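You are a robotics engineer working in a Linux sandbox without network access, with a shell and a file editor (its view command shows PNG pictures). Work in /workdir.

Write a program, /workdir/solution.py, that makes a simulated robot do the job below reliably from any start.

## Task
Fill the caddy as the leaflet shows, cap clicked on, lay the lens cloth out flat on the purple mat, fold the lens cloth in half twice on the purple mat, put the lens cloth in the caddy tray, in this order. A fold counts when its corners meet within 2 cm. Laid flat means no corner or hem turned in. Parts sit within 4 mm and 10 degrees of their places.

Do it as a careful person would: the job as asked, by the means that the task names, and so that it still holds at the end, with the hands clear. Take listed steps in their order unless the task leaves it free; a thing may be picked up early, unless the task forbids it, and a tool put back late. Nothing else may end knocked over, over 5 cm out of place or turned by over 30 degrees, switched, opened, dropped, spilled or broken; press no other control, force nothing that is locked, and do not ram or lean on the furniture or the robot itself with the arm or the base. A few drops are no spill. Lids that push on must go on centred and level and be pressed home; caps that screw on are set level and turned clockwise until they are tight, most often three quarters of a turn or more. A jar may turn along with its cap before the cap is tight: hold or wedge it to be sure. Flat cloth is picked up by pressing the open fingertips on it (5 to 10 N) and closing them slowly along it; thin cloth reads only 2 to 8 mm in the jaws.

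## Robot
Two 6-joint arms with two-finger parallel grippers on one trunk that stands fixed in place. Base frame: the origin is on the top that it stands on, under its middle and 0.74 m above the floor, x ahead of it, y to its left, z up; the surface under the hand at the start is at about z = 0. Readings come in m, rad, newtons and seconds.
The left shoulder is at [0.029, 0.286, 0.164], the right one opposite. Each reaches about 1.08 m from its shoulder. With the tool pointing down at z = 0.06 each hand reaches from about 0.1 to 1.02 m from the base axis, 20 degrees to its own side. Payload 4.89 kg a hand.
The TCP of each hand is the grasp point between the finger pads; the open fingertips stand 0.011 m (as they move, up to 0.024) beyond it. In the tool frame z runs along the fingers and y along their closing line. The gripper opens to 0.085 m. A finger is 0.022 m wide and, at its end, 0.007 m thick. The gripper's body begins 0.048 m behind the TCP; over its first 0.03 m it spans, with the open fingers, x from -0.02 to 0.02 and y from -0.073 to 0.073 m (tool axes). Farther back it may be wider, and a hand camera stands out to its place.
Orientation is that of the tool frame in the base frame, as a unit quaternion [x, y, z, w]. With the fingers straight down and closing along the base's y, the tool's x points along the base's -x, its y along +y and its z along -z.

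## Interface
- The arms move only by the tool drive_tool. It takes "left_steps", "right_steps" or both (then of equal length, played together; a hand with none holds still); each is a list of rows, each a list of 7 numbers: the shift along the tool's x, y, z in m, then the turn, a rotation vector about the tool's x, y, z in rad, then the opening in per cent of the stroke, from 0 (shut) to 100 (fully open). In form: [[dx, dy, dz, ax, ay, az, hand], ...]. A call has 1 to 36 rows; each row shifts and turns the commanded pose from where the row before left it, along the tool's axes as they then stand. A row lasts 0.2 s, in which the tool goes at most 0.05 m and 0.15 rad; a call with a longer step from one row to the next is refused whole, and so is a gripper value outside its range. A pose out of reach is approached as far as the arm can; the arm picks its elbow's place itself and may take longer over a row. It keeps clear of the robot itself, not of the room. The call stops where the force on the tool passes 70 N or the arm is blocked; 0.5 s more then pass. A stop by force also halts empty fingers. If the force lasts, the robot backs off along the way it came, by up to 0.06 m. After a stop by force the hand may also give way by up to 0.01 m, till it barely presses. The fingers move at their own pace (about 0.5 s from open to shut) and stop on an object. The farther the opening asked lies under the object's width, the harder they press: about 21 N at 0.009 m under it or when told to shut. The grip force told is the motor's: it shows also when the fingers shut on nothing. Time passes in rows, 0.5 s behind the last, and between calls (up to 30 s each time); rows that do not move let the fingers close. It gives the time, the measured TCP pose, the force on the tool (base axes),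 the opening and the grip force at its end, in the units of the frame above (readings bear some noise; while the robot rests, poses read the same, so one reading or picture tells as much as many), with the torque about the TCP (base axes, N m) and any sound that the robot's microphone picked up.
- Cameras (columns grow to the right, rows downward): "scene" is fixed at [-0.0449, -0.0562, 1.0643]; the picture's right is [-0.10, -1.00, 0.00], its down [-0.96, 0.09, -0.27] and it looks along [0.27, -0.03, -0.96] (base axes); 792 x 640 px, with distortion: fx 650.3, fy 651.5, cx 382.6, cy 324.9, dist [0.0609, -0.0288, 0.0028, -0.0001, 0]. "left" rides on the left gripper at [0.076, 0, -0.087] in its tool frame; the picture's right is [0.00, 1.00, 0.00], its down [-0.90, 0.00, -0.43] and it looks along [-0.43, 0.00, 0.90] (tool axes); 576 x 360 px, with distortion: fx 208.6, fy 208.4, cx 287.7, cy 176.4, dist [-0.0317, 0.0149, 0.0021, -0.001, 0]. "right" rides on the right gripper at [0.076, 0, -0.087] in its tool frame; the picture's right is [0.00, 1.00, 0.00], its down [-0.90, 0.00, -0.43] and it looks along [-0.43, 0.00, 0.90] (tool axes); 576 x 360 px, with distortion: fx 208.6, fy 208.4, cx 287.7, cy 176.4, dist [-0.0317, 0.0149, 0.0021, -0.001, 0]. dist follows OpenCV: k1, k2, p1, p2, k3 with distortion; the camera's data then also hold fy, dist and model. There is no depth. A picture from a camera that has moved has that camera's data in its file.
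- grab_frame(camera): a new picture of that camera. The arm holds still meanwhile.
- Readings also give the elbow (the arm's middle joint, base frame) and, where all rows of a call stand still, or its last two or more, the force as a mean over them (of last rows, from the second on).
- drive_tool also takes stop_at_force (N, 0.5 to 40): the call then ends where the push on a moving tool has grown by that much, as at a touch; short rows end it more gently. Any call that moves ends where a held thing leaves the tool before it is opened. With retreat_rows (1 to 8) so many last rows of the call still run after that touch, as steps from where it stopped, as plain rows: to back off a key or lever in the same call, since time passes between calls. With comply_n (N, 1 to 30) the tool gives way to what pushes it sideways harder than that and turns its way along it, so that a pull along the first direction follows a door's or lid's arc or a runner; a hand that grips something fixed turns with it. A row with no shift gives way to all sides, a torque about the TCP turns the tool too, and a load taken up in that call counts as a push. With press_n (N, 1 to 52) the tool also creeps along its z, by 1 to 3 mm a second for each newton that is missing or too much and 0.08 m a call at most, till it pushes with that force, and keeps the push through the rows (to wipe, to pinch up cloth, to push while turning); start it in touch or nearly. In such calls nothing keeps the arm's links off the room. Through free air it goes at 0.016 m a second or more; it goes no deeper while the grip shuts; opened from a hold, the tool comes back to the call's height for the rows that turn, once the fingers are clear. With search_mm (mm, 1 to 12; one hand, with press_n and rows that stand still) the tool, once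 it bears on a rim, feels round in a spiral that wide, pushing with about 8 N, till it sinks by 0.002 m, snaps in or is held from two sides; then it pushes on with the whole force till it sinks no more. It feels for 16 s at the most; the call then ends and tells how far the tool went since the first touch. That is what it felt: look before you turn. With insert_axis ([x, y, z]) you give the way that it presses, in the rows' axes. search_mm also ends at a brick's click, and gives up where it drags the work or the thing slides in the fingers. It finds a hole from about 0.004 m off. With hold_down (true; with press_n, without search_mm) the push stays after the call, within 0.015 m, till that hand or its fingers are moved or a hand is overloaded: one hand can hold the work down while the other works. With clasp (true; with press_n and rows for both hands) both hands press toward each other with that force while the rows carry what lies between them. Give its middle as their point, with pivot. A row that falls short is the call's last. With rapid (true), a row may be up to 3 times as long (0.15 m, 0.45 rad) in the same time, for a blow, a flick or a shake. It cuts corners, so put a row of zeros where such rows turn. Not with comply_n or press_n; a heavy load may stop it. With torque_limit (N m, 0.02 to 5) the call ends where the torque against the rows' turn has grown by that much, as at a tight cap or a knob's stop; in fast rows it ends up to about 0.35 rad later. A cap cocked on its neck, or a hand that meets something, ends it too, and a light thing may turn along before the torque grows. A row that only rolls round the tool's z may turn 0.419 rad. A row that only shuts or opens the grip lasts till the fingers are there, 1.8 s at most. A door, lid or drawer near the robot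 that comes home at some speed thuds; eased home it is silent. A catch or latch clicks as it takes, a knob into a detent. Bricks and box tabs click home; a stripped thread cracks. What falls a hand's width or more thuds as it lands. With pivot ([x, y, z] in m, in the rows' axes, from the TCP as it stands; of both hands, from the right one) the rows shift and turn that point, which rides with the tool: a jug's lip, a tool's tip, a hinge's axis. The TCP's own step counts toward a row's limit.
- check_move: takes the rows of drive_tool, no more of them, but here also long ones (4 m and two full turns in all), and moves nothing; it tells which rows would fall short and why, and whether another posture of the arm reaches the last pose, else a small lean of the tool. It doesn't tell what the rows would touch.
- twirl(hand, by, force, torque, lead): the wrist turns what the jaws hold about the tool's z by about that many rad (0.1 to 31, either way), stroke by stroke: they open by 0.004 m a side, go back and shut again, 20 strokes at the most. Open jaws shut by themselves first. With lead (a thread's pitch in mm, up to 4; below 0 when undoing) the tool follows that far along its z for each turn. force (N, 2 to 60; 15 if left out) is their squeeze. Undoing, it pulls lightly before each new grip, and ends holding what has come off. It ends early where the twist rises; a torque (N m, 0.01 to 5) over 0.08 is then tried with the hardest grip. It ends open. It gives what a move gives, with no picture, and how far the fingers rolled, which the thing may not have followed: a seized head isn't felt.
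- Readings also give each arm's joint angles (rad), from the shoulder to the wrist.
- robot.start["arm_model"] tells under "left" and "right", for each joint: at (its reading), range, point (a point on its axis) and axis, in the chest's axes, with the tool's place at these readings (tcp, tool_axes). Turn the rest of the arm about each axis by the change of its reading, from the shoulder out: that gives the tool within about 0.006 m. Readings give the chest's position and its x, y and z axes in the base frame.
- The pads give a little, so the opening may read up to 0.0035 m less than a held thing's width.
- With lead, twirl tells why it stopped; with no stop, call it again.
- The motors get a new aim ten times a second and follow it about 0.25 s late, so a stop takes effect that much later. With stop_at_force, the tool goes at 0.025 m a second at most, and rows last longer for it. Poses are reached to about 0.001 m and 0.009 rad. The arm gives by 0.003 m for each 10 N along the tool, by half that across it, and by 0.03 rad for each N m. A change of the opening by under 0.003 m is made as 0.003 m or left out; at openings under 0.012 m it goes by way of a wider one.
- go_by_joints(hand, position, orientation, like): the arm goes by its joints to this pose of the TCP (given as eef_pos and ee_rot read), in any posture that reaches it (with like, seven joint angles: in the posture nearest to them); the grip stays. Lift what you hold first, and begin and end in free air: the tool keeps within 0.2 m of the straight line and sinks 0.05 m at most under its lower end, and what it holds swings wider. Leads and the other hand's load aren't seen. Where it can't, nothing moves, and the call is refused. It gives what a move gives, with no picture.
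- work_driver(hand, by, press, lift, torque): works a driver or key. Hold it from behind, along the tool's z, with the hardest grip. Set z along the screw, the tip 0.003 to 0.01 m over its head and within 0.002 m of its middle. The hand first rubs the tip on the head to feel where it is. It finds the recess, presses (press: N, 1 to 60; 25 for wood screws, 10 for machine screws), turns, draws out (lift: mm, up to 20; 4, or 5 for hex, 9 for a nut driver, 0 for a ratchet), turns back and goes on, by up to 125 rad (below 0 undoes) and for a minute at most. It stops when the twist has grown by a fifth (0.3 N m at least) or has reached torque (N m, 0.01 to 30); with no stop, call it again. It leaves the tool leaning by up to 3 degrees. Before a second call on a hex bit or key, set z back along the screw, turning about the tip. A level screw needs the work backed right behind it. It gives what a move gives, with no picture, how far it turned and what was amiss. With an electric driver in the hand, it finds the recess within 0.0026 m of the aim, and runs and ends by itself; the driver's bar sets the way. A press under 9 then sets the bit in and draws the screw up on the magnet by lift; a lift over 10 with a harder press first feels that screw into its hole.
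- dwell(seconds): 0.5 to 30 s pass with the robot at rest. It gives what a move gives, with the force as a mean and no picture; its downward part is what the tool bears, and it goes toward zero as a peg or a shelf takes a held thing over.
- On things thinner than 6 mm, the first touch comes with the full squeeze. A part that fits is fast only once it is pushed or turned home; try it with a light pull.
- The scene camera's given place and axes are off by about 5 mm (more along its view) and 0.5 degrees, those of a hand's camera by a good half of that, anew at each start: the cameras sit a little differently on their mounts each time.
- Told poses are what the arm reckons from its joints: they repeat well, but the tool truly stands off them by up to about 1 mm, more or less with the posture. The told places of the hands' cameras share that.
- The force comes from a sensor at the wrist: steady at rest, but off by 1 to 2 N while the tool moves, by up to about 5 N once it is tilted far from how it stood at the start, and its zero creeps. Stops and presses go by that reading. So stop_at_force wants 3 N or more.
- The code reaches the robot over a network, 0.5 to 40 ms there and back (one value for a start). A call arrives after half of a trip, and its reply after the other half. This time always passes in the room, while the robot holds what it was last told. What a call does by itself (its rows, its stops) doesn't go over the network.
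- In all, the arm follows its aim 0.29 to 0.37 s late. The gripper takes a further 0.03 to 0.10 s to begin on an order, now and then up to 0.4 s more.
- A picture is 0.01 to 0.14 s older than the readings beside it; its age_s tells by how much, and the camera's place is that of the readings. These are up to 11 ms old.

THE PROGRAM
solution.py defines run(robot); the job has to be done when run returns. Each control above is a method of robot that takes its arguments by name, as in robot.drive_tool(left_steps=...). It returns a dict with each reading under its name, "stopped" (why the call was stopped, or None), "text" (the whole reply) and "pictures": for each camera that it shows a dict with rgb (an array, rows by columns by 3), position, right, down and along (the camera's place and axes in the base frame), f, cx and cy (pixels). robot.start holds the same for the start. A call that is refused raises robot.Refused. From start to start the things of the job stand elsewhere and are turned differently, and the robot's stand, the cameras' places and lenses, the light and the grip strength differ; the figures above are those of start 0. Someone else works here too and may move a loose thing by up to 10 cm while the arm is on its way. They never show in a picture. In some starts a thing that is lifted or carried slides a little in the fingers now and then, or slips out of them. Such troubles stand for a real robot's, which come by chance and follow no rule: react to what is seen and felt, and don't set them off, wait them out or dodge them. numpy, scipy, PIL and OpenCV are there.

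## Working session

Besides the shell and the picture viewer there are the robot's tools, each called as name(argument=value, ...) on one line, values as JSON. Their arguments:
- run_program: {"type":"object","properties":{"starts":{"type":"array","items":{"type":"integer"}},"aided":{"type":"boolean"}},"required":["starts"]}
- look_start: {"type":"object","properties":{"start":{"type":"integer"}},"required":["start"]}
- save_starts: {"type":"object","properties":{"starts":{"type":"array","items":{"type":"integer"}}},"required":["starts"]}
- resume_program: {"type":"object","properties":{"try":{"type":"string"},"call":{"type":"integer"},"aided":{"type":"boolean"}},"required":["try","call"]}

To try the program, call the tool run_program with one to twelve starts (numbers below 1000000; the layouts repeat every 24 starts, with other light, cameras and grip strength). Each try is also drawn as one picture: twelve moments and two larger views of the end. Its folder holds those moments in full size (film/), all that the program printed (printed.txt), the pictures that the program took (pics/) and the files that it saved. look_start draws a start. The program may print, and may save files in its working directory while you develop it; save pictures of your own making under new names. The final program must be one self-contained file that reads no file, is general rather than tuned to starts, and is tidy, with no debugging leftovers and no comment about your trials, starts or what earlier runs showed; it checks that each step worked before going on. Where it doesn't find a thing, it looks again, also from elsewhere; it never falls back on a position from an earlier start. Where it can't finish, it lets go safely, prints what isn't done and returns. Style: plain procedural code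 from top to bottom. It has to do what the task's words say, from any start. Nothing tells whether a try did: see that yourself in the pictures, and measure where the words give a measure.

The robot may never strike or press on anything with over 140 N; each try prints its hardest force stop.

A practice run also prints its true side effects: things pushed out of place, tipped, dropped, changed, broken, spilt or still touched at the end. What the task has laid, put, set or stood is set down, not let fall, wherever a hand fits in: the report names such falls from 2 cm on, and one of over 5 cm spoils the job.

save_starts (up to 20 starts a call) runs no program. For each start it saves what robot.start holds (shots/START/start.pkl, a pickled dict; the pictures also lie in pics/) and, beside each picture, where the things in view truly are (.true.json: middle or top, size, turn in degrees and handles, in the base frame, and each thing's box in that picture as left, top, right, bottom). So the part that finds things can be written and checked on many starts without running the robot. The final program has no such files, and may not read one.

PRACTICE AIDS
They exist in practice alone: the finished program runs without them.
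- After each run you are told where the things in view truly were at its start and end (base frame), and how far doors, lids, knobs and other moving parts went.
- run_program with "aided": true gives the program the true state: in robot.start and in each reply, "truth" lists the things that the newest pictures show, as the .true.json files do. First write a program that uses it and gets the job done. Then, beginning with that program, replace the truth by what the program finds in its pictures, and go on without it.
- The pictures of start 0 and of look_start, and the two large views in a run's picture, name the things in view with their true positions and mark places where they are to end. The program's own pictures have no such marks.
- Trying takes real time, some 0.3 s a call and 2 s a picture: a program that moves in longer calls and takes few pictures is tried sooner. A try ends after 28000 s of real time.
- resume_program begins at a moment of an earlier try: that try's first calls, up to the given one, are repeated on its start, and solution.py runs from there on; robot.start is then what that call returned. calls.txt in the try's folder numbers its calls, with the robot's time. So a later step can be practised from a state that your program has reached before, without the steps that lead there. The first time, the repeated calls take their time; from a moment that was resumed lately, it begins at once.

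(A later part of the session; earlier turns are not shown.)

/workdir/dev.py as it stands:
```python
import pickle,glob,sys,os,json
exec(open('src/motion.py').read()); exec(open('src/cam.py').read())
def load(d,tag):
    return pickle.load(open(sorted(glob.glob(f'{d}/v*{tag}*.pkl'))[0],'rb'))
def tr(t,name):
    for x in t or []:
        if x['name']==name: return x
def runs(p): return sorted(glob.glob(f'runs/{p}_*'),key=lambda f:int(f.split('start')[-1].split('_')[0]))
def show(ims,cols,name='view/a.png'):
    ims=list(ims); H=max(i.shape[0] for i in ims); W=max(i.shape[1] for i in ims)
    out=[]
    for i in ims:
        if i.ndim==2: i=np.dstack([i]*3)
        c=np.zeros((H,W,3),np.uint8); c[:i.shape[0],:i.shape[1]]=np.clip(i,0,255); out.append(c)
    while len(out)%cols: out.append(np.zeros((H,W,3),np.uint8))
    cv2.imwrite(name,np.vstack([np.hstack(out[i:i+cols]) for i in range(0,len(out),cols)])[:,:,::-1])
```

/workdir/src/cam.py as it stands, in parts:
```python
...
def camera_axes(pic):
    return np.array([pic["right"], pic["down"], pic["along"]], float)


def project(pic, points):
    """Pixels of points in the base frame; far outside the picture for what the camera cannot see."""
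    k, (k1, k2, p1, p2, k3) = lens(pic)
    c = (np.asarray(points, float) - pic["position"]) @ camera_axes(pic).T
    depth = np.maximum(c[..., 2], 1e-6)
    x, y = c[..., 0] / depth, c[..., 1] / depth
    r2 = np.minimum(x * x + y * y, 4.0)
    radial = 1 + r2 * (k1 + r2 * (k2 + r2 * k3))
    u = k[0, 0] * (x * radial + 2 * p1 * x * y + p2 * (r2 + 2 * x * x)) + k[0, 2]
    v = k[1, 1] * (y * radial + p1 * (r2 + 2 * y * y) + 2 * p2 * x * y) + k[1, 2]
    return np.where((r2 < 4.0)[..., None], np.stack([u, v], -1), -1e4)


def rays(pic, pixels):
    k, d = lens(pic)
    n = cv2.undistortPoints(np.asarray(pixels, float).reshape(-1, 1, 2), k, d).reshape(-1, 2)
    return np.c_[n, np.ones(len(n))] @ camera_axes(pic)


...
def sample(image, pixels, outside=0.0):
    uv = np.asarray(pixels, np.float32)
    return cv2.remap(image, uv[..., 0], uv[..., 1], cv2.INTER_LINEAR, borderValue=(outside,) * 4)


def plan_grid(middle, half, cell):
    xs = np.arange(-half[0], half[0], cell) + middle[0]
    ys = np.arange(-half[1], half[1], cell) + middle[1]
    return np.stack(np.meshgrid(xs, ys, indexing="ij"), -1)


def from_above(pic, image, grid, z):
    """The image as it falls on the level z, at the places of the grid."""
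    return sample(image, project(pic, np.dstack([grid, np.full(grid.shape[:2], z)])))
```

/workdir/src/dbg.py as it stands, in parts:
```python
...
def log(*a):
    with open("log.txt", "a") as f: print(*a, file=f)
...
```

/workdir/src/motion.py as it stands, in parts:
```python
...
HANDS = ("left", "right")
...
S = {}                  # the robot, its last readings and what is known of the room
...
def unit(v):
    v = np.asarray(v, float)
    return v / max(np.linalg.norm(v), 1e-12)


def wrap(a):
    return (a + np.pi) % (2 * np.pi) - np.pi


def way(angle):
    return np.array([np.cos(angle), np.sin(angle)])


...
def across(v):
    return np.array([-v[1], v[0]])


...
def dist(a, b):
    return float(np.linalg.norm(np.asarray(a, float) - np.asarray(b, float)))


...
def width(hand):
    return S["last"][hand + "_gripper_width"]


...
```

View /workdir/view/a.png

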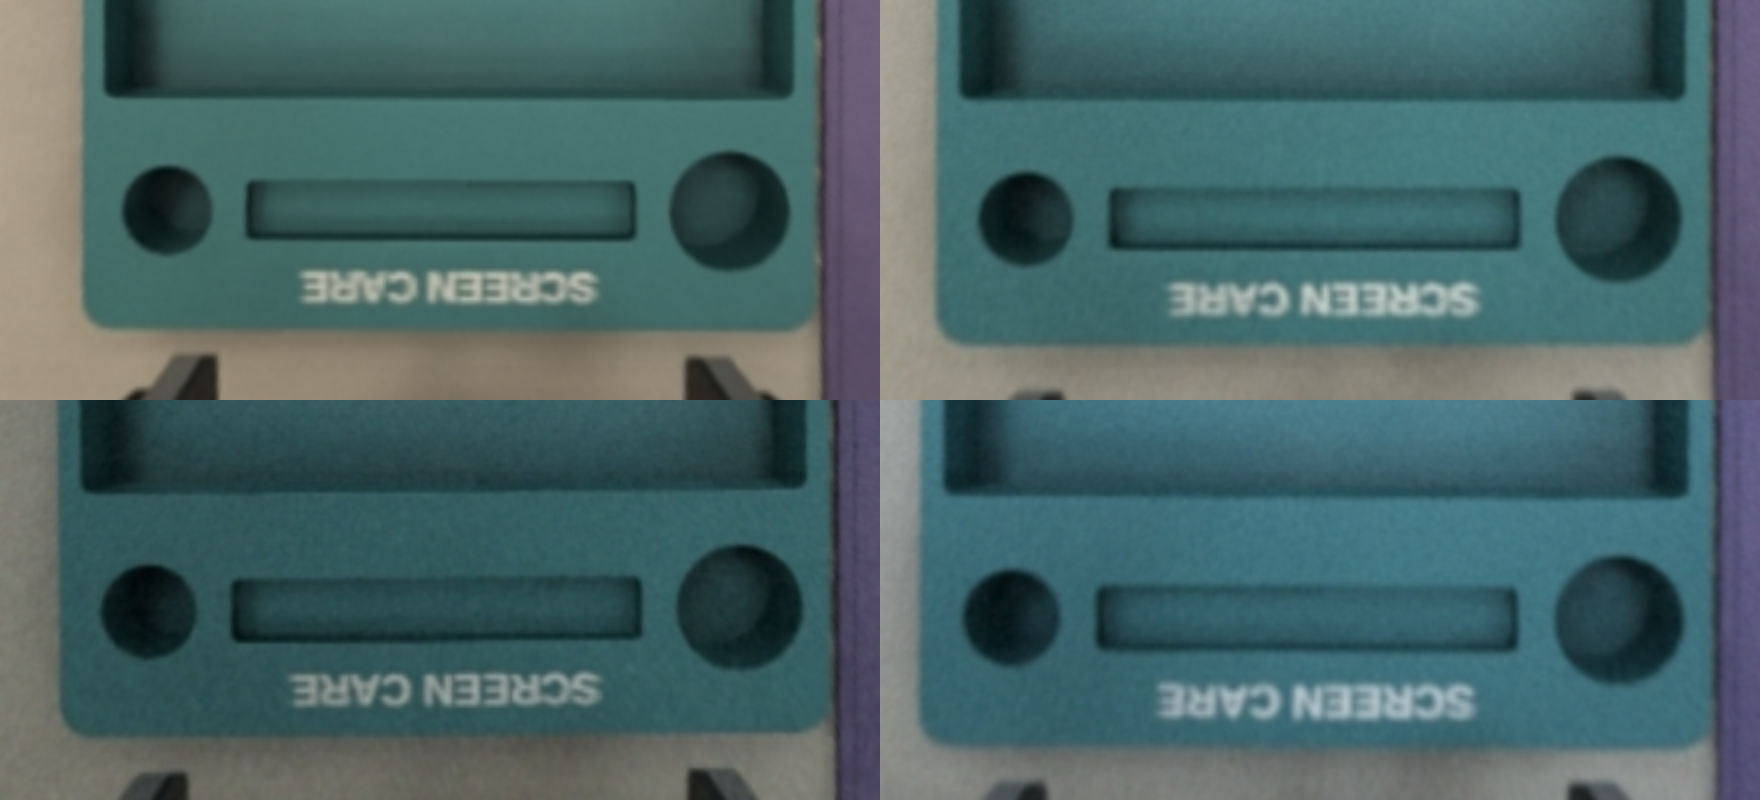

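```bash
cd /workdir && cat > src/see.py <<'EOF'
def remounted(pic, mount):
    """The picture with its camera's place and axes corrected by a shift and a turn in the camera's axes."""
    axes = camera_axes(pic)
    right, down, along = Rotation.from_rotvec(mount[3:]).as_matrix().T @ axes
    return {**pic, "position": np.asarray(pic["position"]) + mount[:3] @ axes,
            "right": right, "down": down, "along": along}


def in_sight(pixels):
    """Which pixels of a hand camera lie in the picture and beside the open fingers."""
    u, v = np.abs(pixels[..., 0] - 288), pixels[..., 1]
    limit = np.where(u < 50, 280, 194 + 0.5 * np.maximum(0, u - 100))
    return (u < 284) & (v > 3) & (v < limit)


# ---------------------------------------------------------------- colours

def channels(pic, blur=0.8):
    return cv2.split(cv2.GaussianBlur(pic["rgb"].astype(np.float32), (0, 0), blur) + 4)


def purple(pic):
    r, g, b = channels(pic)
    return ((g < 0.92 * np.sqrt(r * b)) & (b > 0.85 * r) & (b > 1.1 * g) & (r > 0.85 * g) & (g > 35)).astype(np.float32)


def teal(pic):
    r, g, b = channels(pic)
    return ((r < 0.78 * g) & (b > 0.78 * g) & (b < 1.3 * g) & (g > 30)).astype(np.float32)


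def yellow(pic):
    r, g, b = channels(pic)
    return ((b < 0.42 * np.minimum(r, 1.2 * g)) & (g > 40) & (g > 0.68 * r)).astype(np.float32)


def largest(mask):
    labels, count = ndimage.label(mask)
    return labels == 1 + np.argmax(np.bincount(labels.ravel())[1:]) if count else mask


def outline_of(mask, grid):
    contours = cv2.findContours(mask.astype(np.uint8), cv2.RETR_EXTERNAL, cv2.CHAIN_APPROX_NONE)[0]
    c = max(contours, key=len)[:, 0]
    return grid[c[:, 1], c[:, 0]]


# ---------------------------------------------------------------- fitting edges

def placed(place, points):
    """Points given in a thing's own axes, in the base frame; place is x, y and turn."""
    u = way(place[2])
    points = np.asarray(points, float)
    return place[:2] + points[..., :1] * u + points[..., 1:2] * across(u)


def box_edge(middle, size, margin, gap):
    """Points on a rectangle's sides, with their outward normals."""
    points, normals = [], []
    for axis in (0, 1):
        run = np.arange(margin - size[1 - axis] / 2, size[1 - axis] / 2 - margin + 1e-9, gap)
        for sign in (-1, 1):
            n = np.eye(2)[axis] * sign
            points.append(middle + n * size[axis] / 2 + run[:, None] * np.eye(2)[1 - axis])
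            normals.append(np.tile(n, (len(run), 1)))
    return np.vstack(points), np.vstack(normals)


def ring_edge(middle, diameter):
    normals = way(np.linspace(0, 2 * np.pi, 24, endpoint=False)).T
    return middle + normals * diameter / 2, normals


def edge_pixels(pic, image, points, normals, z, reach):
    """Where the image falls most steeply along each normal, and whether that is a clear edge."""
    steps = np.linspace(-reach, reach, 41)
    line = points[:, None] + steps[:, None] * normals[:, None]
    level = np.broadcast_to(np.reshape(z, (-1, 1)), line.shape[:2])
    pixels = project(pic, np.dstack([line, level]))
    fall = -ndimage.gaussian_filter1d(sample(image, pixels), 1.5, axis=1, order=1, mode="nearest")
    peak = fall.max(1)
    weight = np.maximum(fall - 0.6 * peak[:, None], 0) * (np.abs(np.arange(41) - fall.argmax(1)[:, None]) < 8)
    offset = (weight @ steps) / np.maximum(weight.sum(1), 1e-9)
    seen = in_sight(pixels).all(1)
    clear = seen & (np.abs(offset) < 0.8 * reach) & (peak > 0.3 * np.percentile(np.append(peak[seen], 0), 75))
    return project(pic, np.c_[points + offset[:, None] * normals, level[:, 0]]), clear


def edge_misses(pic, pixels, points, normals, z):
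    """How far, in pixels, the seen edge lies from the model's."""
    r = rays(pic, pixels)
    depth = (z - pic["position"][2]) / r[:, 2]
    hits = pic["position"][:2] + r[:, :2] * depth[:, None]
    return ((hits - points) * normals).sum(1) * pic["f"] / depth
EOF
cat > src/room.py <<'EOF'
# ---------------------------------------------------------------- the mat and the caddy

MAT_TOP = 0.002


def mat_edge(mat):
    """The mat's border; mat is x, y, turn, length and width."""
    points, normals = box_edge(np.zeros(2), np.ones(2), 0.06, 0.04)
    return placed(mat[:3], points * mat[3:5]), placed(mat[:3] * [0, 0, 1], normals)


def rough_box(pic, mask, z):
    """Middle, turn and sides of the rectangle round the largest patch of a colour, or None."""
    grid = plan_grid((0.35, -0.2), (0.4, 0.7), 0.004)
    patch = largest(ndimage.binary_opening(from_above(pic, mask, grid, z) > 0.5, iterations=2))
    if patch.sum() * 0.004 ** 2 < 0.01:
        return None
    middle, size, turn = cv2.minAreaRect(outline_of(patch, grid).astype(np.float32))
    quarters = int(np.round(turn / 90))
    return np.array([*middle, np.radians(turn - 90 * quarters), *(size[::-1] if quarters % 2 else size)])


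def calibrate(views, mat):
    """Fit the mat and the mounts of both hand cameras to the mat's border in all the views."""
    def parts(x):
        return x[:5], dict(zip(HANDS, x[5:].reshape(2, 6)))

    def misses(x):
        mat, mounts = parts(x)
        points, normals = mat_edge(mat)
        out = [edge_misses(remounted(pic, mounts[hand]), pixels[ok], points[ok], normals[ok], z[ok]) / 0.4
               for (hand, pic), (pixels, ok, z) in zip(views, found)]
        return np.concatenate(out + [x[5:] / np.tile([0.004] * 3 + [0.006] * 3, 2)])

    x = np.concatenate([mat, S["mount"]["left"], S["mount"]["right"]])
    for reach in (0.02, 0.009, 0.006):
        mat, mounts = parts(x)
        points, normals = mat_edge(mat)
        found = []
        for hand, raw in views:
            pic = remounted(raw, mounts[hand])
            r, g, b = channels(pic, 0.6)
            z = np.where(((pic["position"][:2] - points) * normals).sum(1) > 0, 0.0, MAT_TOP)
            found.append((*edge_pixels(pic, 0.35 * r + 0.65 * b - 1.1 * g, points, normals, z, reach), z))
        fit = least_squares(misses, x, loss="cauchy", x_scale=0.001)
        x = fit.x
    S["mat"], S["mount"] = parts(x)
    return float(np.median(np.abs(fit.fun)) * 0.4)
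EOF
sed -i "s#^exec(open('src/motion.py').read()); exec(open('src/cam.py').read())#for _f in ('motion','cam','see','room'): exec(open(f'src/{_f}.py').read())#" dev.py
cat > /tmp/a.py <<'EOF'
exec(open('dev.py').read())
np.set_printoptions(precision=1,suppress=True,linewidth=200)
import time
ims=[]
for d in runs('012'):
    p,t,r=load(d,'first'); M=np.array(tr(load(d,'mat0')[1],'cleaning caddy')['centre'][:2])+[.03,.292]
    m=rough_box(p,purple(p),.002); c=rough_box(p,teal(p),.02)
    print(d[9:],(m-[*M,0,.336,.36])*1000,(c-[*(M-[.03,.292]),0,.252,.196])*1000)
    for tags in (['first','mat0','mat1','mat2','sur0','sur1','cad0','cad1','cad2'],['first','mat1','mat2','cad0','cad2']):
        S['mount']={h:np.zeros(6) for h in HANDS}; t0=time.time()
        e=calibrate([('right',load(d,k)[0]) for k in tags],m)
        print('   %.2f'%e,(S['mat']-[*M,0,.336,.36])*1000,S['mount']['right']*1000,'%.1f'%(time.time()-t0))
    p=remounted(load(d,'cad1')[0],S['mount']['right'])
    g=plan_grid(M-[.03,.292]+[.09,0],(.05,.11),.0005)
    ims.append(from_above(p,p['rgb'],g,.02))
show(ims,4)
EOF
python3 /tmp/a.py
```

```text
start4 [  88.   -2.    0. -176.  -12.] [  84.    8.    0. -168.  -12.]Traceback (most recent call last):
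  File "/tmp/a.py", line 11, in <module>
    e=calibrate([('right',load(d,k)[0]) for k in tags],m)
  File "<string>", line 45, in calibrate
    return func(*args, **kwargs)
    vector_fun = VectorFunction(
        fun_wrapped,
    ...<6 lines>...
        workers=workers
    )
    self._update_fun()
    ~~~~~~~~~~~~~~~~^^
    self.f = self.fun_wrapped(xp_copy(self.x))
             ~~~~~~~~~~~~~~~~^^^^^^^^^^^^^^^^^
    return np.atleast_1d(self.fun(x))
                         ~~~~~~~~^^^
    return self.f(x, *self.args, **self.kwargs)
           ~~~~~~^^^^^^^^^^^^^^^^^^^^^^^^^^^^^^
  File "<string>", line 31, in misses
  File "<string>", line 91, in edge_misses
  File "<string>", line 28, in rays
cv2.error: OpenCV(4.12.0) /io/opencv/modules/calib3d/src/undistort.dispatch.cpp:347: error: (-215:Assertion failed) CV_IS_MAT(_src) && CV_IS_MAT(_dst) && (_src->rows == 1 || _src->cols == 1) && (_dst->rows == 1 || _dst->cols == 1) && _src->cols + _src->rows - 1 == _dst->rows + _dst->cols - 1 && (CV_MAT_TYPE(_src->type) == CV_32FC2 || CV_MAT_TYPE(_src->type) == CV_64FC2) && (CV_MAT_TYPE(_dst->type) == CV_32FC2 || CV_MAT_TYPE(_dst->type) == CV_64FC2) in function 'cvUndistortPointsInternal'
```

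```bash
cd /workdir && python3 - <<'EOF'
import re
s=open('src/cam.py').read()
s=s.replace('''    n = cv2.undistortPoints(np.asarray(pixels, float).reshape(-1, 1, 2), k, d).reshape(-1, 2)
''','''    pixels = np.asarray(pixels, float).reshape(-1, 1, 2)
    n = cv2.undistortPoints(pixels, k, d).reshape(-1, 2) if len(pixels) else np.zeros((0, 2))
''')
open('src/cam.py','w').write(s)
s=open('/tmp/a.py').read()
s=s.replace("p,t,r=load(d,'first')","p,t,r=load(d,'mat0')")
open('/tmp/a.py','w').write(s)
EOF
python3 /tmp/a.py
```

```text
start4 [  0.   2.   0. -16. -12.] [ -2.  14.   0. -12.  -8.]
   0.12 [-0.1  0.9 -0.5 -0.4 -0.5] [ -1.2   2.6 -10.3   0.7  -0.8  -1.5] 0.8
   0.10 [-0.2  1.3 -2.8 -0.1  0. ] [ -0.9   2.6 -10.4   0.6  -2.    0.1] 0.5
start7 [ 2. -2.  0. -8. -8.] [ 2.  4. -0. -8. -0.]
   0.15 [ 0.3  0.7 -0.6 -0.8 -1.1] [ 0.1 -0.1 -3.1 -0.   2.6  0.8] 1.0
   0.11 [ 0.2  0.4 -2.1 -0.9 -1.8] [ 1.6  0.3 -2.8  0.8 -1.1  1.2] 0.4
start9 [-4. -0.  0. -8. -8.] [-2.  4.  0. -4.  4.]
   0.15 [-1.4  1.2  1.6 -0.4 -0.7] [ 0.7  0.3 -2.4 -6.3 -0.3  4.5] 0.7
   0.15 [-1.4  1.4 -2.3  0.1 -1. ] [ 2.2  0.6 -2.9 -5.5 -4.8  6.9] 0.6
start12 [-0. -2.  0. -4.  0.] [-2.  2.  0. -0.  4.]
   0.16 [-0.4  0.4  0.8 -0.5 -0.7] [ 1.2 -0.5  0.8 -0.6  3.1 -4.8] 0.7
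   0.13 [-0.4  0.3 -1.7 -0.2 -0.8] [ 2.  -0.5  0.6 -0.4  0.8 -3.3] 0.4
start17 [-8. -4.  0. -8. -8.] [-6. -0.  0. -4.  4.]
   0.15 [-0.4 -1.3 -2.2 -1.2 -1.2] [ 0.6  3.8  1.4 -4.8  1.3  4. ] 0.7
   0.12 [-0.3 -1.2 -3.9 -1.1 -1.4] [ 1.1  4.1  1.4 -4.4 -0.4  5. ] 0.5
start18 [-4.  0.  0. -4. -4.] [-4.  2.  0. -4.  4.]
   0.16 [-0.7  0.1 -0.2 -0.7 -0.9] [ 2.2  1.2  4.5 -1.3 -3.4 -0.3] 0.7
   0.17 [-0.7  0.4 -0.3 -0.5 -0.9] [ 2.6  1.9  4.7 -0.2 -4.1 -0.8] 0.5
start19 [ 2.  0.  0. -4.  0.] [ 2.  4.  0. -4.  4.]
   0.09 [ 0.3  0.8 -0.3 -0.4 -0.7] [ 3.1 -1.7  0.9 -0.1 -3.2 -2.5] 0.7
   0.09 [ 0.2  1.1 -1.  -0.1 -0.5] [ 3.4 -1.4  0.9  0.2 -4.2 -2.2] 0.5
start20 [-0.  4.  0. -4. -4.] [ 0.  6.  0. -4.  4.]
   0.12 [ 0.5  0.3 -0.6 -0.7 -0.9] [ 1.6  0.3  1.   0.3 -8.4  1.2] 0.8
   0.09 [ 0.5  0.3 -1.1 -0.8 -1.3] [ 2.   1.   1.5  1.3 -9.   0.8] 0.5
```

```bash
cd /workdir && cat > /tmp/a.py <<'EOF'
exec(open('dev.py').read())
np.set_printoptions(precision=1,suppress=True,linewidth=200)
ims=[];X=[]
def model(x):
    place=x[:3]
    P=[box_edge(np.array([x[3],x[4]]),x[5:7],.003,.006),ring_edge(x[7:9],x[9]),ring_edge(x[10:12],x[12])]
    return np.vstack([p[0] for p in P]),np.vstack([p[1] for p in P])
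for d in runs('012'):
    p,t,r=load(d,'mat0'); C=np.array(tr(t,'cleaning caddy')['centre'][:2])
    m=rough_box(p,purple(p),.002)
    S['mount']={h:np.zeros(6) for h in HANDS}
    calibrate([('right',load(d,k)[0]) for k in ['first','mat0','mat1','mat2','sur0','sur1','cad0','cad1','cad2']],m)
    out=[]
    for k in ('cad1','cad2'):
        p=remounted(load(d,k)[0],S['mount']['right']); img=-np.log(channels(p,.6)[1])*-1
        g=plan_grid(C+[.09,0],(.05,.11),.0005); ims.append(from_above(p,p['rgb'],g,.02))
        row=[]
        for c,dia in (((.094,-.075),.024),((.094,.072),.031)):
            x=np.array([*(C+c),dia])
            for reach in (.004,.003,.002):
                P,N=ring_edge(x[:2],x[2]); px,ok=edge_pixels(p,-img,P,N,.02,reach)
                x=least_squares(lambda y:edge_misses(p,px[ok],ring_edge(y[:2],y[2])[0][ok],N[ok],.02),x,loss='cauchy',f_scale=.3).x
            row+=[*(x[:2]-C),x[2]]
        x=np.array([*(C+(.094,-.003)),.015,.102]); P0,N=box_edge(np.zeros(2),np.array([.015,.102]),.003,.003)
        f=lambda y:y[:2]+P0*y[2:]/[.015,.102]
        for reach in (.004,.003,.002):
            px,ok=edge_pixels(p,-img,f(x),N,.02,reach)
            x=least_squares(lambda y:edge_misses(p,px[ok],f(y)[ok],N[ok],.02),x,loss='cauchy',f_scale=.3).x
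        row+=[*(x[:2]-C),*x[2:]]
        print(d[9:],k,np.array(row)*1000); X.append(row)
print(np.median(X,0)*1000)
show(ims,4)
EOF
python3 /tmp/a.py
```

```text
start4 cad1 [ 94.6 -74.5  23.3  94.6  75.8  31.6  94.4  -1.3  16.3 104.2]
start4 cad2 [ 94.  -75.   24.   93.5  75.8  31.3  93.2  -1.3  16.1 104.3]
start7 cad1 [ 94.3 -74.3  23.1  94.4  76.2  31.4  94.3  -1.   15.9 104.4]
start7 cad2 [ 94.  -75.   24.   93.7  75.7  31.   93.9 -25.5  15.2 152.6]
start9 cad1 [    93.6    -73.5     23.4     93.3     76.7     31.5     93.4 -17997.      16.2 -35889. ]
start9 cad2 [ 94.  -75.   24.   92.9  76.   31.4  92.8  -1.   15.9 104. ]
start12 cad1 [ 94.3 -75.1  23.   94.   75.5  31.3  94.   -1.8  16.2 104.4]
start12 cad2 [   94.    -75.     24.     93.9    74.9    30.9    94.  -1203.4    16.2  2507.4]
start17 cad1 [ 92.5 -75.6  22.8  92.8  74.   31.2  92.5  -2.8  16.2 103.7]
start17 cad2 [   94.    -75.     24.     93.5    73.5    30.7    92.9  1373.1    15.7 -2648.9]
start18 cad1 [ 93.6 -74.8  23.1  93.6  75.3  31.3  93.5  -1.6  16.2 103.9]
start18 cad2 [  94.   -75.    24.    93.3   74.9   30.7   92.5  503.7   15.4 -907.9]
start19 cad1 [ 94.4 -73.9  23.6  94.4  76.   31.7  94.3  -0.9  16.1 104. ]
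start19 cad2 [     94.      -75.       24.       93.7      75.6      31.5      93.6 -155343.5      16.1  310788.4]
start20 cad1 [ 95.  -74.4  23.1  95.1  75.3  31.3  95.   -1.5  16.1 103.8]
start20 cad2 [   94.    -75.     24.     94.3    75.2    31.1    94.  -3125.1    15.9  6351.2]
[ 94.  -75.   23.8  93.7  75.6  31.3  93.7  -1.5  16.1 104.1]
```

```bash
cd /workdir && cat > /tmp/a.py <<'EOF'
exec(open('dev.py').read())
ims=[]
for d in [runs('012')[i] for i in (0,2,6)]:
    p=load(d,'mat0')[0]; S['mount']={h:np.zeros(6) for h in HANDS}
    calibrate([('right',load(d,k)[0]) for k in ['mat0','mat1','mat2','sur0','sur1','cad0','cad2']],rough_box(p,purple(p),.002))
    for name,k in (('dust brush','_brush'),('swab tube','_tube'),('mist bottle','_bottle'),('mist bottle cap','_cap')):
        for kk in (k,'mat0' if name!='mist bottle cap' else 'mat1'):
            try: p,t,r=load(d,kk)
            except: continue
            p=remounted(p,S['mount']['right']); x=tr(t,name)
            if x is None: ims.append(np.zeros((9,9,3))); continue
            c=np.array(x['centre'])
            if name=='dust brush':
                u=way(np.radians(x['yaw'])); a,b=np.meshgrid(np.arange(-.025,.025,.00025),np.arange(.06,-.06,-.00025)); P=np.dstack([c[:2]+b[...,None]*u+a[...,None]*across(u),np.full(a.shape,.0065)])
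            else:
                u=across(unit(c[:2]-p['position'][:2])); a,b=np.meshgrid(np.arange(-.025,.025,.00025),np.arange(.11,-.01,-.00025))
                rr=x['size'][0]/2; dep=np.sqrt(np.maximum(rr*rr-a*a,0))
                P=np.dstack([c[:2]-a[...,None]*u+dep[...,None]*across(u),b])
            im=sample(p['rgb'],project(p,P)).copy(); im[::40,:12]=(255,0,0); im[:12,::40]=(255,0,0); ims.append(im)
show(ims[:16],8)
EOF
python3 /tmp/a.py
```

```text
(no output)
```

View /workdir/view/a.png

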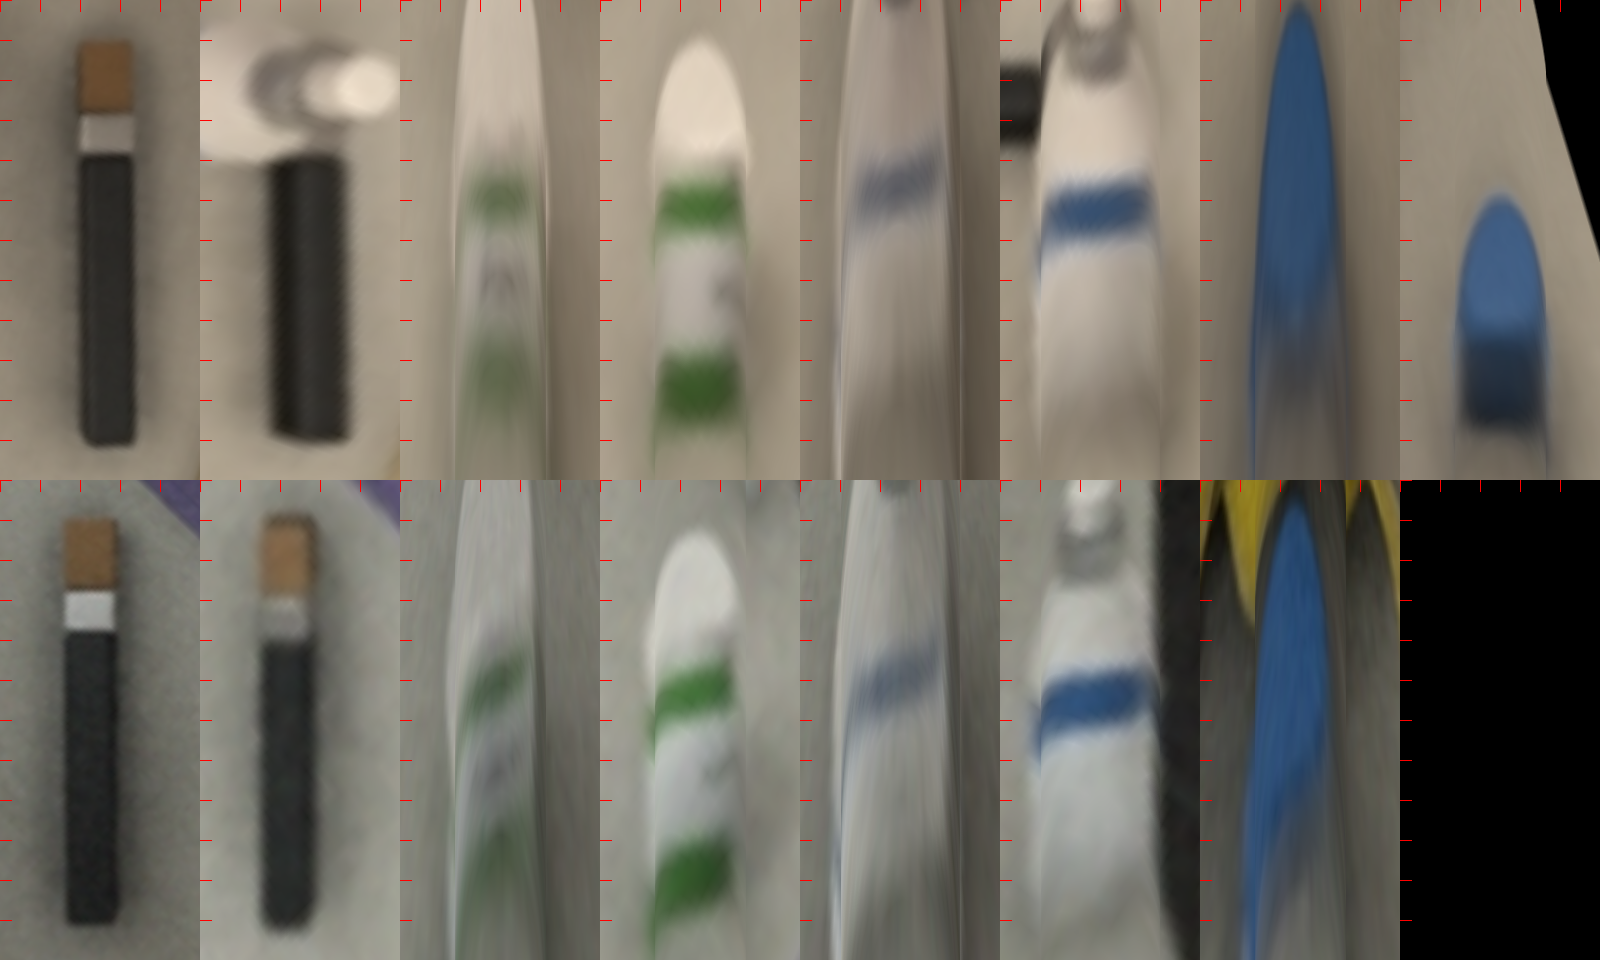

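```bash
cd /workdir
python3 - <<'EOF'
s=open('src/see.py').read()
s=s.replace('''    return cv2.split(cv2.GaussianBlur(pic["rgb"].astype(np.float32), (0, 0), blur) + 4)
''','''    return cv2.split(cv2.GaussianBlur(pic["rgb"] * pic.get("gain", np.ones(3, np.float32)), (0, 0), blur) + 4)


def grey_gain(pic):
    """The gain of each channel that makes the bare table grey."""
    c = pic["rgb"][:200].reshape(-1, 3).astype(np.float32) + 1
    pale = (c.max(1) < 1.5 * c.min(1)) & (c[:, 1] > 0.97 * np.sqrt(c[:, 0] * c[:, 2])) & (c[:, 1] > 70)
    return np.median(c[pale, 1:2] / c[pale], axis=0) if pale.any() else np.ones(3, np.float32)
''')
s=s.replace('''(g < 0.92 * np.sqrt(r * b)) & (b > 0.85 * r) & (b > 1.1 * g) & (r > 0.85 * g) & (g > 35)''','''(g < 0.9 * np.sqrt(r * b)) & (b > 1.05 * r) & (r > 0.88 * g) & (g > 35)''')
s=s.replace('''(r < 0.78 * g) & (b > 0.78 * g) & (b < 1.3 * g) & (g > 30)''','''(r < 0.75 * g) & (b > 0.9 * g) & (b < 1.3 * g) & (g > 30)''')
s=s.replace('''(b < 0.42 * np.minimum(r, 1.2 * g)) & (g > 40) & (g > 0.68 * r)).astype(np.float32)
''','''(b < 0.48 * np.minimum(r, 1.15 * g)) & (g > 35) & (g > 0.76 * r)).astype(np.float32)


def green(pic):
    r, g, b = channels(pic, 0.6)
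    return ((g > 1.13 * r) & (g > 1.13 * b) & (g > 30)).astype(np.float32)


def blue(pic):
    r, g, b = channels(pic, 0.6)
    return ((b > 1.28 * g) & (g > 1.14 * r) & (b > 35)).astype(np.float32)
''')
open('src/see.py','w').write(s)
EOF
cat >> src/room.py <<'EOF'


CADDY_SIZE = np.array([0.252, 0.196])
CADDY_TOP = 0.02
TRAY = np.array([-0.028, 0.0])
TRAY_SIDE = 0.182
SEATS = {"brush": np.array([0.094, -0.002]), "tube": np.array([0.094, -0.075]), "bottle": np.array([0.094, 0.075])}


def fit_place(pic, image, place, edge, z, reaches):
    """Move a flat model till its edges lie on the picture's; gives the place and the share of edges that fit."""
    points, normals = edge
    for reach in reaches:
        outward = placed(place * [0, 0, 1], normals)
        level = z(((pic["position"][:2] - placed(place, points)) * outward).sum(1) > 0)
        pixels, ok = edge_pixels(pic, image, placed(place, points), outward, level, reach)
        if ok.sum() < 8:
            return place, 0.0
        start = place

        def misses(x):
            return np.append(edge_misses(pic, pixels[ok], placed(x, points[ok]), outward[ok], level[ok]),
                             (x - start) * [20, 20, 2])

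        place = least_squares(misses, start, loss="cauchy", f_scale=0.5, x_scale=0.001).x
    return place, float(np.sum(np.abs(misses(place)[:-3]) < 1.0) / len(points))


def fit_caddy(pic, place):
    """The caddy's place from its border and then from the rims of its holes."""
    r, g, b = channels(pic, 0.6)
    place, share = fit_place(pic, g - r, place, box_edge(np.zeros(2), CADDY_SIZE, 0.015, 0.008),
                             lambda facing: np.where(facing, 0.0, CADDY_TOP), (0.016, 0.008, 0.005))
    rims = [ring_edge(SEATS["tube"], 0.0232), ring_edge(SEATS["bottle"], 0.0314),
            box_edge(SEATS["brush"], np.array([0.016, 0.104]), 0.004, 0.004)]
    fine, rim_share = fit_place(pic, -np.log(g), place, [np.vstack(part) for part in zip(*rims)],
                                lambda facing: np.full(len(facing), CADDY_TOP), (0.0035, 0.0025))
    return (fine, rim_share) if rim_share > 0.25 else (place, min(share, 0.25))
EOF
cat > src/find.py <<'EOF'
# ---------------------------------------------------------------- finding the parts

# radius, height, and for the upright parts their coloured bands (colour, from z, to z)
PARTS = {
    "brush": {"radius": 0.0065, "height": 0.013, "grasp": 0.027},
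    "tube": {"radius": 0.011, "height": 0.072, "grasp": 0.066, "bands": [(green, 0.005, 0.021), (green, 0.053, 0.063)]},
    "bottle": {"radius": 0.015, "height": 0.099, "grasp": 0.07, "bands": [(blue, 0.052, 0.064)]},
    "cap": {"radius": 0.011, "height": 0.025, "grasp": 0.028, "bands": [(blue, 0.0, 0.025)]},
}


def upright_sightings(pic, name, foot=0.0):
    """Places where a patch of the picture has the colour and the size of the part's band."""
    radius, found = PARTS[name]["radius"], []
    for colour, low, high in PARTS[name]["bands"]:
        _, _, stats, middles = cv2.connectedComponentsWithStats(colour(pic).astype(np.uint8))
        keep = (stats[:, 4] > 8) & in_sight(middles) & (np.arange(len(stats)) > 0)
        for area, ray in zip(stats[keep, 4], rays(pic, middles[keep])):
            if ray[2] > -0.2:
                continue
            depth = (foot + (low + high) / 2 - pic["position"][2]) / ray[2]
            slant = unit(ray)
            face = 2 * radius * (high - low) * np.linalg.norm(slant[:2])
            xy = pic["position"][:2] + ray[:2] * depth
            if high < PARTS[name]["height"]:
                xy += 0.8 * radius * unit(ray[:2])
            else:
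                face -= np.pi * radius ** 2 * slant[2]
            size = area / (face * (pic["f"] / depth) ** 2 * np.linalg.norm(ray))
            if 0.5 < size < 1.6:
                found.append(np.array([*xy, size]))
    return found


def brush_sightings(pic, middle, half):
    """Places and turns of a dark bar with a tan tip."""
    cell = 0.002
    grid = plan_grid(middle, half, cell)
    pixels = project(pic, np.dstack([grid, np.full(grid.shape[:2], 0.008)]))
    r, g, b = (sample(c, pixels, 1.0) for c in channels(pic, 0.6))
    seen = in_sight(pixels)
    bright = ndimage.maximum_filter(ndimage.median_filter(np.maximum(g, b), 3), 15)
    dark = seen * np.clip((0.62 - np.maximum.reduce([r, g, b]) / bright) / 0.15, 0, 1).astype(np.float32)
    tan = seen * np.clip((r / b - 1.25) / 0.3, 0, 1).astype(np.float32) * (r > 1.15 * g)
    offsets = plan_grid((0.0, 0.0), (0.061, 0.061), cell) + cell / 2
    best, turns = np.zeros(dark.shape), np.zeros(dark.shape)
    for turn in np.radians(np.arange(0, 360, 6)):
        s, t = offsets @ way(turn), np.abs(offsets @ across(way(turn)))
        handle = (t < 0.005) & (s > -0.049) & (s < 0.021)
        round_it = (t < 0.021) & (s > -0.06) & (s < 0.032) & ((t > 0.013) | (s < -0.055) | (s > 0.025))
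        tip = (t < 0.005) & (s > 0.034) & (s < 0.049)
        beside = (t > 0.011) & (t < 0.02) & (s > 0.034) & (s < 0.049)
        score = (0.7 * cv2.filter2D(dark, -1, handle / handle.sum() - round_it / round_it.sum())
                 + 0.3 * cv2.filter2D(tan, -1, tip / tip.sum() - 0.5 * beside / beside.sum()))
        turns[score > best] = turn
        best = np.maximum(best, score)
    peaks = np.argwhere((best > 0.7) & (best == ndimage.maximum_filter(best, 21)))
    return [np.array([*grid[i, j], turns[i, j], best[i, j]]) for i, j in peaks]


def fit_brush(pic, place):
    """The brush's place from the edges of its dark handle."""
    edge = box_edge(np.array([-0.014, 0.0]), np.array([0.072, 0.013]), 0.003, 0.002)
    ferrule = edge[1][:, 0] > 0.5
    return fit_place(pic, -channels(pic, 0.6)[1], place, edge,
                     lambda facing: np.where(ferrule, 0.013, np.where(facing, 0.002, 0.011)), (0.005, 0.003))
EOF
sed -i "s#'see','room'#'see','room','find'#" dev.py
cat > /tmp/a.py <<'EOF'
exec(open('dev.py').read())
np.set_printoptions(precision=1,suppress=True,linewidth=200)
import time
N={'brush':'dust brush','tube':'swab tube','bottle':'mist bottle','cap':'mist bottle cap'}
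for d in runs('012'):
    gain=grey_gain(load(d,'mat0')[0])
    G=lambda k:{**load(d,k)[0],'gain':gain}
    p=G('mat0'); S['mount']={h:np.zeros(6) for h in HANDS}
    calibrate([('right',G(k)) for k in ['mat0','mat1','mat2','sur0','sur1','cad0','cad2']],rough_box(p,purple(p),.002))
    R=lambda k:remounted(G(k),S['mount']['right'])
    p=R('mat0'); c=rough_box(p,teal(p),.01)[:3]; C=np.array([*tr(load(d,'mat0')[1],'cleaning caddy')['centre'][:2],0])
    o=[]
    for k in ('mat0','cad0','cad1'):
        c,sh=fit_caddy(R(k),c); o.append('%s %.2f'%((c-C)*1000,sh))
    print(d[9:],np.round(gain*100),*o)
    for n in N:
        o=[]
        for k in ('mat0','mat1','sur0','sur1','_'+n):
            try: x=tr(load(d,k)[1],N[n]) or tr(load(d,'_'+n)[1],N[n])
            except: continue
            p=R(k); t0=time.time()
            if n=='brush':
                f=brush_sightings(p,(.35,.2),(.35,.3))
                if k[0]=='_' and f: pl,sh=fit_brush(p,f[0][:3]); f=[np.array([*pl,sh])]
                o.append(' '.join('(%.1f %.1f %.0f %.2f)'%(*((v[:2]-x['centre'][:2])*1000),np.degrees(wrap(v[2]-np.radians(x['yaw']))),v[3]) for v in f))
            else:
                f=upright_sightings(p,n); good=[v for v in f if dist(v[:2],x['centre'][:2])<.012]
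                o.append(''.join('(%.1f %.1f %.2f)'%(*((v[:2]-x['centre'][:2])*1000),v[2]) for v in good)+'+%d'%(len(f)-len(good)))
        print('  ',n,' | '.join(o))
EOF
python3 /tmp/a.py
```

```text
start4 [ 93. 100. 114.] [ 0.1  1.3 -0.2] 0.59 [-0.   0.2 -0.2] 0.79 [ 0.4  0.4 -0.4] 1.00
   brush  |  | (-1.0 0.0 2 0.91) | (-1.0 -2.0 2 0.91) | (-225.4 -8.6 -13 0.24)
   tube (-1.9 -1.2 0.86)(-1.1 -0.8 0.96)+2 | +0 | +0 | (-2.2 -0.6 0.89)(-1.7 -0.4 0.95)+2 | +0
   bottle (-2.2 -1.6 0.55)+0 | +0 | +2 | +0 | +0
   cap +1 | (-2.4 1.3 0.81)+0 | (-2.6 0.4 0.80)+0 | (-2.5 -0.1 0.76)+0 | (-0.9 2.7 0.92)+0
start7 [ 98. 100. 108.] [  0.  -10.5  -2.4] 0.66 [1.  0.3 1. ] 0.77 [ 0.3  1.3 -0.8] 0.98
   brush (0.0 1.0 -1 0.88) |  | (-206.0 -19.0 71 0.84) (0.0 1.0 -1 0.90) | (-2.0 1.0 -1 0.88) | (-207.0 -23.4 75 0.32)
   tube (-0.8 -1.8 0.94)(-0.4 -1.0 1.02)+2 | +0 | (2.2 -1.2 0.64)(1.2 -1.9 0.86)+2 | (-1.4 -1.0 0.90)(-0.4 -1.1 0.92)+2 | +0
   bottle +0 | +0 | +0 | (-1.5 -1.5 0.80)+0 | +1
   cap (-0.5 3.1 0.80)+1 | +0 | (-0.8 1.4 0.76)+1 | (0.3 2.8 0.80)+0 | (0.6 2.7 0.90)+0
start9 [ 99. 100. 108.] [-0.8  0.3  7.6] 0.59 [-1.   0.5  2.1] 1.00 [-0.6  1.4  2.6] 0.98
   brush (-2.0 3.0 2 0.93) |  | (-2.0 1.0 2 0.91) | (-2.0 3.0 2 0.90) | (-2.1 0.9 -1 0.97)
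   tube (-4.1 -0.1 0.95)(-2.7 -0.1 1.05)+2 | +0 | +0 | (-4.7 -0.1 1.03)(-3.6 0.2 1.01)+2 | +0
   bottle +0 | +0 | +2 | (-6.0 -0.8 0.76)+0 | +0
   cap +1 | +0 | (-6.8 1.4 0.82)+1 | (-5.7 2.0 0.84)+0 | (-2.9 2.8 0.95)+0
start12 [102. 100. 102.] [ 0.2 -0.6  2. ] 0.78 [ 0.  -0.5  3.9] 0.89 [0.2 0.5 1.6] 0.94
   brush (0.0 1.0 1 0.93) |  | (0.0 1.0 1 0.85) | (0.0 1.0 1 0.93) | (-1.8 1.1 -0 0.97)
   tube (-1.4 -1.4 0.95)(-1.3 -0.9 0.98)+2 | +0 | (0.4 -1.4 0.62)(0.7 -1.4 0.72)+2 | (-2.5 -0.8 0.81)(-1.5 -0.6 0.86)+2 | +0
   bottle +0 | +0 | +0 | (-4.1 -1.0 0.74)+0 | +0
   cap (-1.6 2.4 0.78)+1 | +0 | (-2.8 1.6 0.74)+1 | (-0.5 2.1 0.80)+0 | (-1.3 2.2 0.92)+0
start17 [ 97. 100. 112.] [-1.6 -1.  -7.3] 0.62 [-1.5 -1.3 -2.7] 0.79 [-1.7 -0.8 -2.4] 0.95
   brush  |  | (-1.0 -3.0 3 0.94) | (-3.0 -3.0 3 0.95) | (0.1 -1.5 0 1.00)
   tube (-1.7 -4.1 1.03)(-1.0 -3.4 1.03)+2 | +0 | (0.3 -3.7 0.79)(1.3 -3.9 0.85)+2 | (-1.4 -3.7 0.94)(-1.4 -3.3 1.00)+2 | +0
   bottle +0 | +0 | +1 | +0 | +1
   cap (0.9 -1.0 0.77)+1 | +0 | (-0.1 -0.4 0.83)+1 | (1.2 -1.8 0.77)+0 | (0.3 -0.5 0.95)+0
start18 [ 96. 100. 113.] [-0.2 -0.8  6.3] 0.88 [-0.5 -0.  -0.6] 0.91 [-0.5  0.1  0. ] 1.00
   brush (0.0 1.0 -1 0.92) |  | (0.0 1.0 -1 0.88) | (0.0 1.0 -1 0.95) | (-252.0 -13.0 44 0.22)
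   tube +0 | (0.4 -3.9 0.60)+1 | (1.2 -0.8 0.84)(1.0 -0.5 1.01)+2 | +0 | +0
   bottle +0 | +0 | +0 | +0 | +1
   cap (-0.4 2.0 0.72)+1 | +0 | (-3.6 0.4 0.80)+1 | (-1.7 1.5 0.85)+0 | (-0.6 1.7 0.93)+0
start19 [ 97. 100. 109.] [-0.3  1.7 -5.2] 0.80 [ 0.4  0.7 -0.1] 0.79 [ 0.3  0.9 -1. ] 1.00
   brush  |  | (0.0 1.0 -3 0.90) | (0.0 1.0 -3 0.93) | (0.1 0.4 -0 1.00)
   tube (-1.5 -0.1 0.82)(-0.9 -0.1 1.04)+2 | +0 | (2.1 0.3 0.70)(1.9 -0.2 0.82)+2 | (-2.4 0.0 0.70)(-2.0 0.2 0.88)+2 | +0
   bottle +0 | +0 | +1 | (-4.1 -1.6 0.79)+0 | +1
   cap (-0.1 2.3 0.80)+1 | +0 | (-1.0 1.8 0.77)+1 | (0.8 1.7 0.83)+0 | (0.4 2.1 0.90)+0
start20 [104. 100. 104.] [  0.8  -8.2 -16.8] 0.70 [ 1.1  0.4 -1.5] 0.80 [1.1 0.2 0.1] 1.00
   brush (0.0 1.0 1 0.91) |  | (0.0 1.0 1 0.91) | (0.0 1.0 1 0.95) | (-0.4 0.4 0 1.00)
   tube (-0.6 -1.8 0.98)(-0.3 -1.4 1.03)+2 | +0 | (1.7 -1.3 0.84)(1.0 -1.5 0.85)+2 | (-1.0 -1.7 0.97)+1 | +0
   bottle +0 | +0 | +0 | +0 | +1
   cap (0.7 1.9 0.80)+1 | +0 | (-0.8 1.2 0.76)+1 | (1.8 1.2 0.87)+0 | (0.9 2.0 0.94)+1
```

```bash
cd /workdir && python3 - <<'EOF'
s=open('src/see.py').read()
s=s.replace('''    return ((g > 1.13 * r) & (g > 1.13 * b) & (g > 30)).astype(np.float32)
''','''    return np.clip((g / np.maximum(r, b) - 1.06) / 0.2, 0, 1) * (g > 30)
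''')
s=s.replace('''    return ((b > 1.28 * g) & (g > 1.14 * r) & (b > 35)).astype(np.float32)
''','''    return np.clip((b / r - 1.16) / 0.4, 0, 1) * (g > r + 0.12 * (b - r)) * (g < r + 0.65 * (b - r)) * (b > 30)
''')
open('src/see.py','w').write(s)
s=open('src/find.py').read()
s=s.replace('''        _, _, stats, middles = cv2.connectedComponentsWithStats(colour(pic).astype(np.uint8))
        keep = (stats[:, 4] > 8) & in_sight(middles) & (np.arange(len(stats)) > 0)
        for area, ray in zip(stats[keep, 4], rays(pic, middles[keep])):
''','''        weight = colour(pic)
        labels, count = ndimage.label(weight > 0)
        patches = np.arange(1, count + 1)
        areas = ndimage.sum(weight, labels, patches)
        middles = np.reshape(ndimage.center_of_mass(weight, labels, patches), (-1, 2))[:, ::-1]
        keep = (areas > 6) & in_sight(middles)
        for area, ray in zip(areas[keep], rays(pic, middles[keep])):
''').replace("0.5 < size < 1.6","0.4 < size < 1.7")
open('src/find.py','w').write(s)
s=open('/tmp/a.py').read()
s=s.replace("for n in N:","for n in list(N)[1:]:").replace("print(d[9:],np.round(gain*100),*o)","")
open('/tmp/a.py','w').write(s)
EOF
python3 /tmp/a.py
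```

```text
   tube (-1.9 -0.8 0.81)(-1.1 -0.7 0.91)+2 | +0 | +0 | (-2.3 -0.4 0.77)(-1.7 -0.6 0.85)+2 | +0
   bottle (-2.1 -1.4 0.82)+1 | +0 | (0.8 -2.2 0.43)+0 | (-2.6 -1.7 0.50)+0 | +0
   cap +0 | (-2.3 1.3 0.91)+0 | (-2.6 0.4 0.89)+1 | (-2.6 -0.1 0.89)+0 | (-0.9 2.6 1.01)+0
   tube (-0.6 -1.7 0.84)(-0.4 -1.1 0.95)+2 | +0 | (1.7 -1.5 0.54)(1.4 -1.8 0.72)+2 | (-1.2 -1.1 0.78)(-0.4 -1.1 0.82)+2 | +0
   bottle +0 | +0 | (1.4 -2.9 0.60)+0 | (-1.4 -1.2 0.98)+0 | (-2.1 -1.1 0.84)+1
   cap (-0.3 2.7 0.90)+0 | +1 | (-0.8 1.3 0.88)+1 | (0.4 2.6 0.96)+1 | (0.5 2.6 1.00)+0
   tube (-4.3 -0.1 0.88)(-3.1 0.1 0.94)+2 | +0 | +0 | (-4.7 0.0 0.95)(-3.8 0.4 0.97)+2 | +0
   bottle +0 | +0 | (-3.2 -1.2 0.61)+0 | (-5.8 -1.0 0.95)+0 | +0
   cap +0 | +0 | (-6.1 1.4 0.95)+1 | (-5.5 1.9 0.97)+1 | (-3.0 2.6 1.06)+0
   tube (-1.6 -1.5 0.84)(-1.3 -0.9 0.89)+2 | +0 | (0.7 -1.2 0.52)(0.9 -1.0 0.59)+2 | (-2.4 -0.9 0.72)(-1.6 -0.7 0.79)+2 | +0
   bottle +0 | +0 | (-3.0 -1.6 0.55)+0 | (-4.0 -1.0 0.94)+0 | +0
   cap (-1.5 2.3 0.91)+0 | +0 | (-2.9 1.4 0.86)+1 | (-0.5 2.0 0.95)+1 | (-1.3 2.1 1.03)+0
   tube (-1.8 -3.9 0.91)(-1.1 -3.6 0.95)+2 | +0 | (0.8 -3.8 0.65)(0.8 -3.7 0.70)+2 | (-1.7 -3.7 0.84)(-1.2 -3.5 0.94)+2 | +0
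   bottle (-1.4 -5.4 0.62)+0 | +0 | (3.3 -2.7 0.57)+0 | +0 | +1
   cap (0.8 -1.1 0.91)+0 | +1 | (-0.0 -0.6 0.96)+1 | (1.1 -2.0 0.90)+1 | (0.2 -0.6 1.03)+0
   tube +0 | (0.5 -4.0 0.56)+1 | (1.2 -0.9 0.78)(1.1 -0.6 0.93)+2 | +0 | +0
   bottle (-1.7 -3.9 0.73)+0 | +1 | +0 | (-2.8 -3.4 0.58)+0 | +1
   cap (-0.1 1.6 0.79)+0 | +1 | (-3.4 0.2 0.91)+1 | (-1.8 1.2 0.98)+0 | (-0.7 1.6 1.02)+1
   tube (-1.7 -0.1 0.77)(-1.1 -0.0 0.93)+2 | +0 | (2.3 0.5 0.56)(2.2 -0.1 0.68)+2 | (-2.5 0.4 0.64)(-1.8 0.2 0.68)+2 | +0
   bottle +0 | +0 | (-1.6 -2.3 0.61)+0 | (-3.8 -1.7 0.98)+0 | +1
   cap (-0.1 2.4 0.93)+0 | +0 | (-0.8 1.7 0.93)+1 | (0.5 1.6 0.97)+2 | (0.3 1.9 0.99)+0
   tube (-0.8 -1.7 0.92)(-0.4 -1.3 1.01)+2 | +0 | (1.4 -1.5 0.72)(0.7 -1.6 0.83)+2 | (-1.2 -1.6 0.87)+1 | +0
   bottle +0 | +0 | +0 | (-3.6 -1.0 0.85)+0 | +1
   cap (0.8 1.8 0.93)+0 | +0 | (-0.6 1.2 0.91)+1 | (1.8 1.3 1.00)+1 | (0.8 1.7 1.03)+1
```

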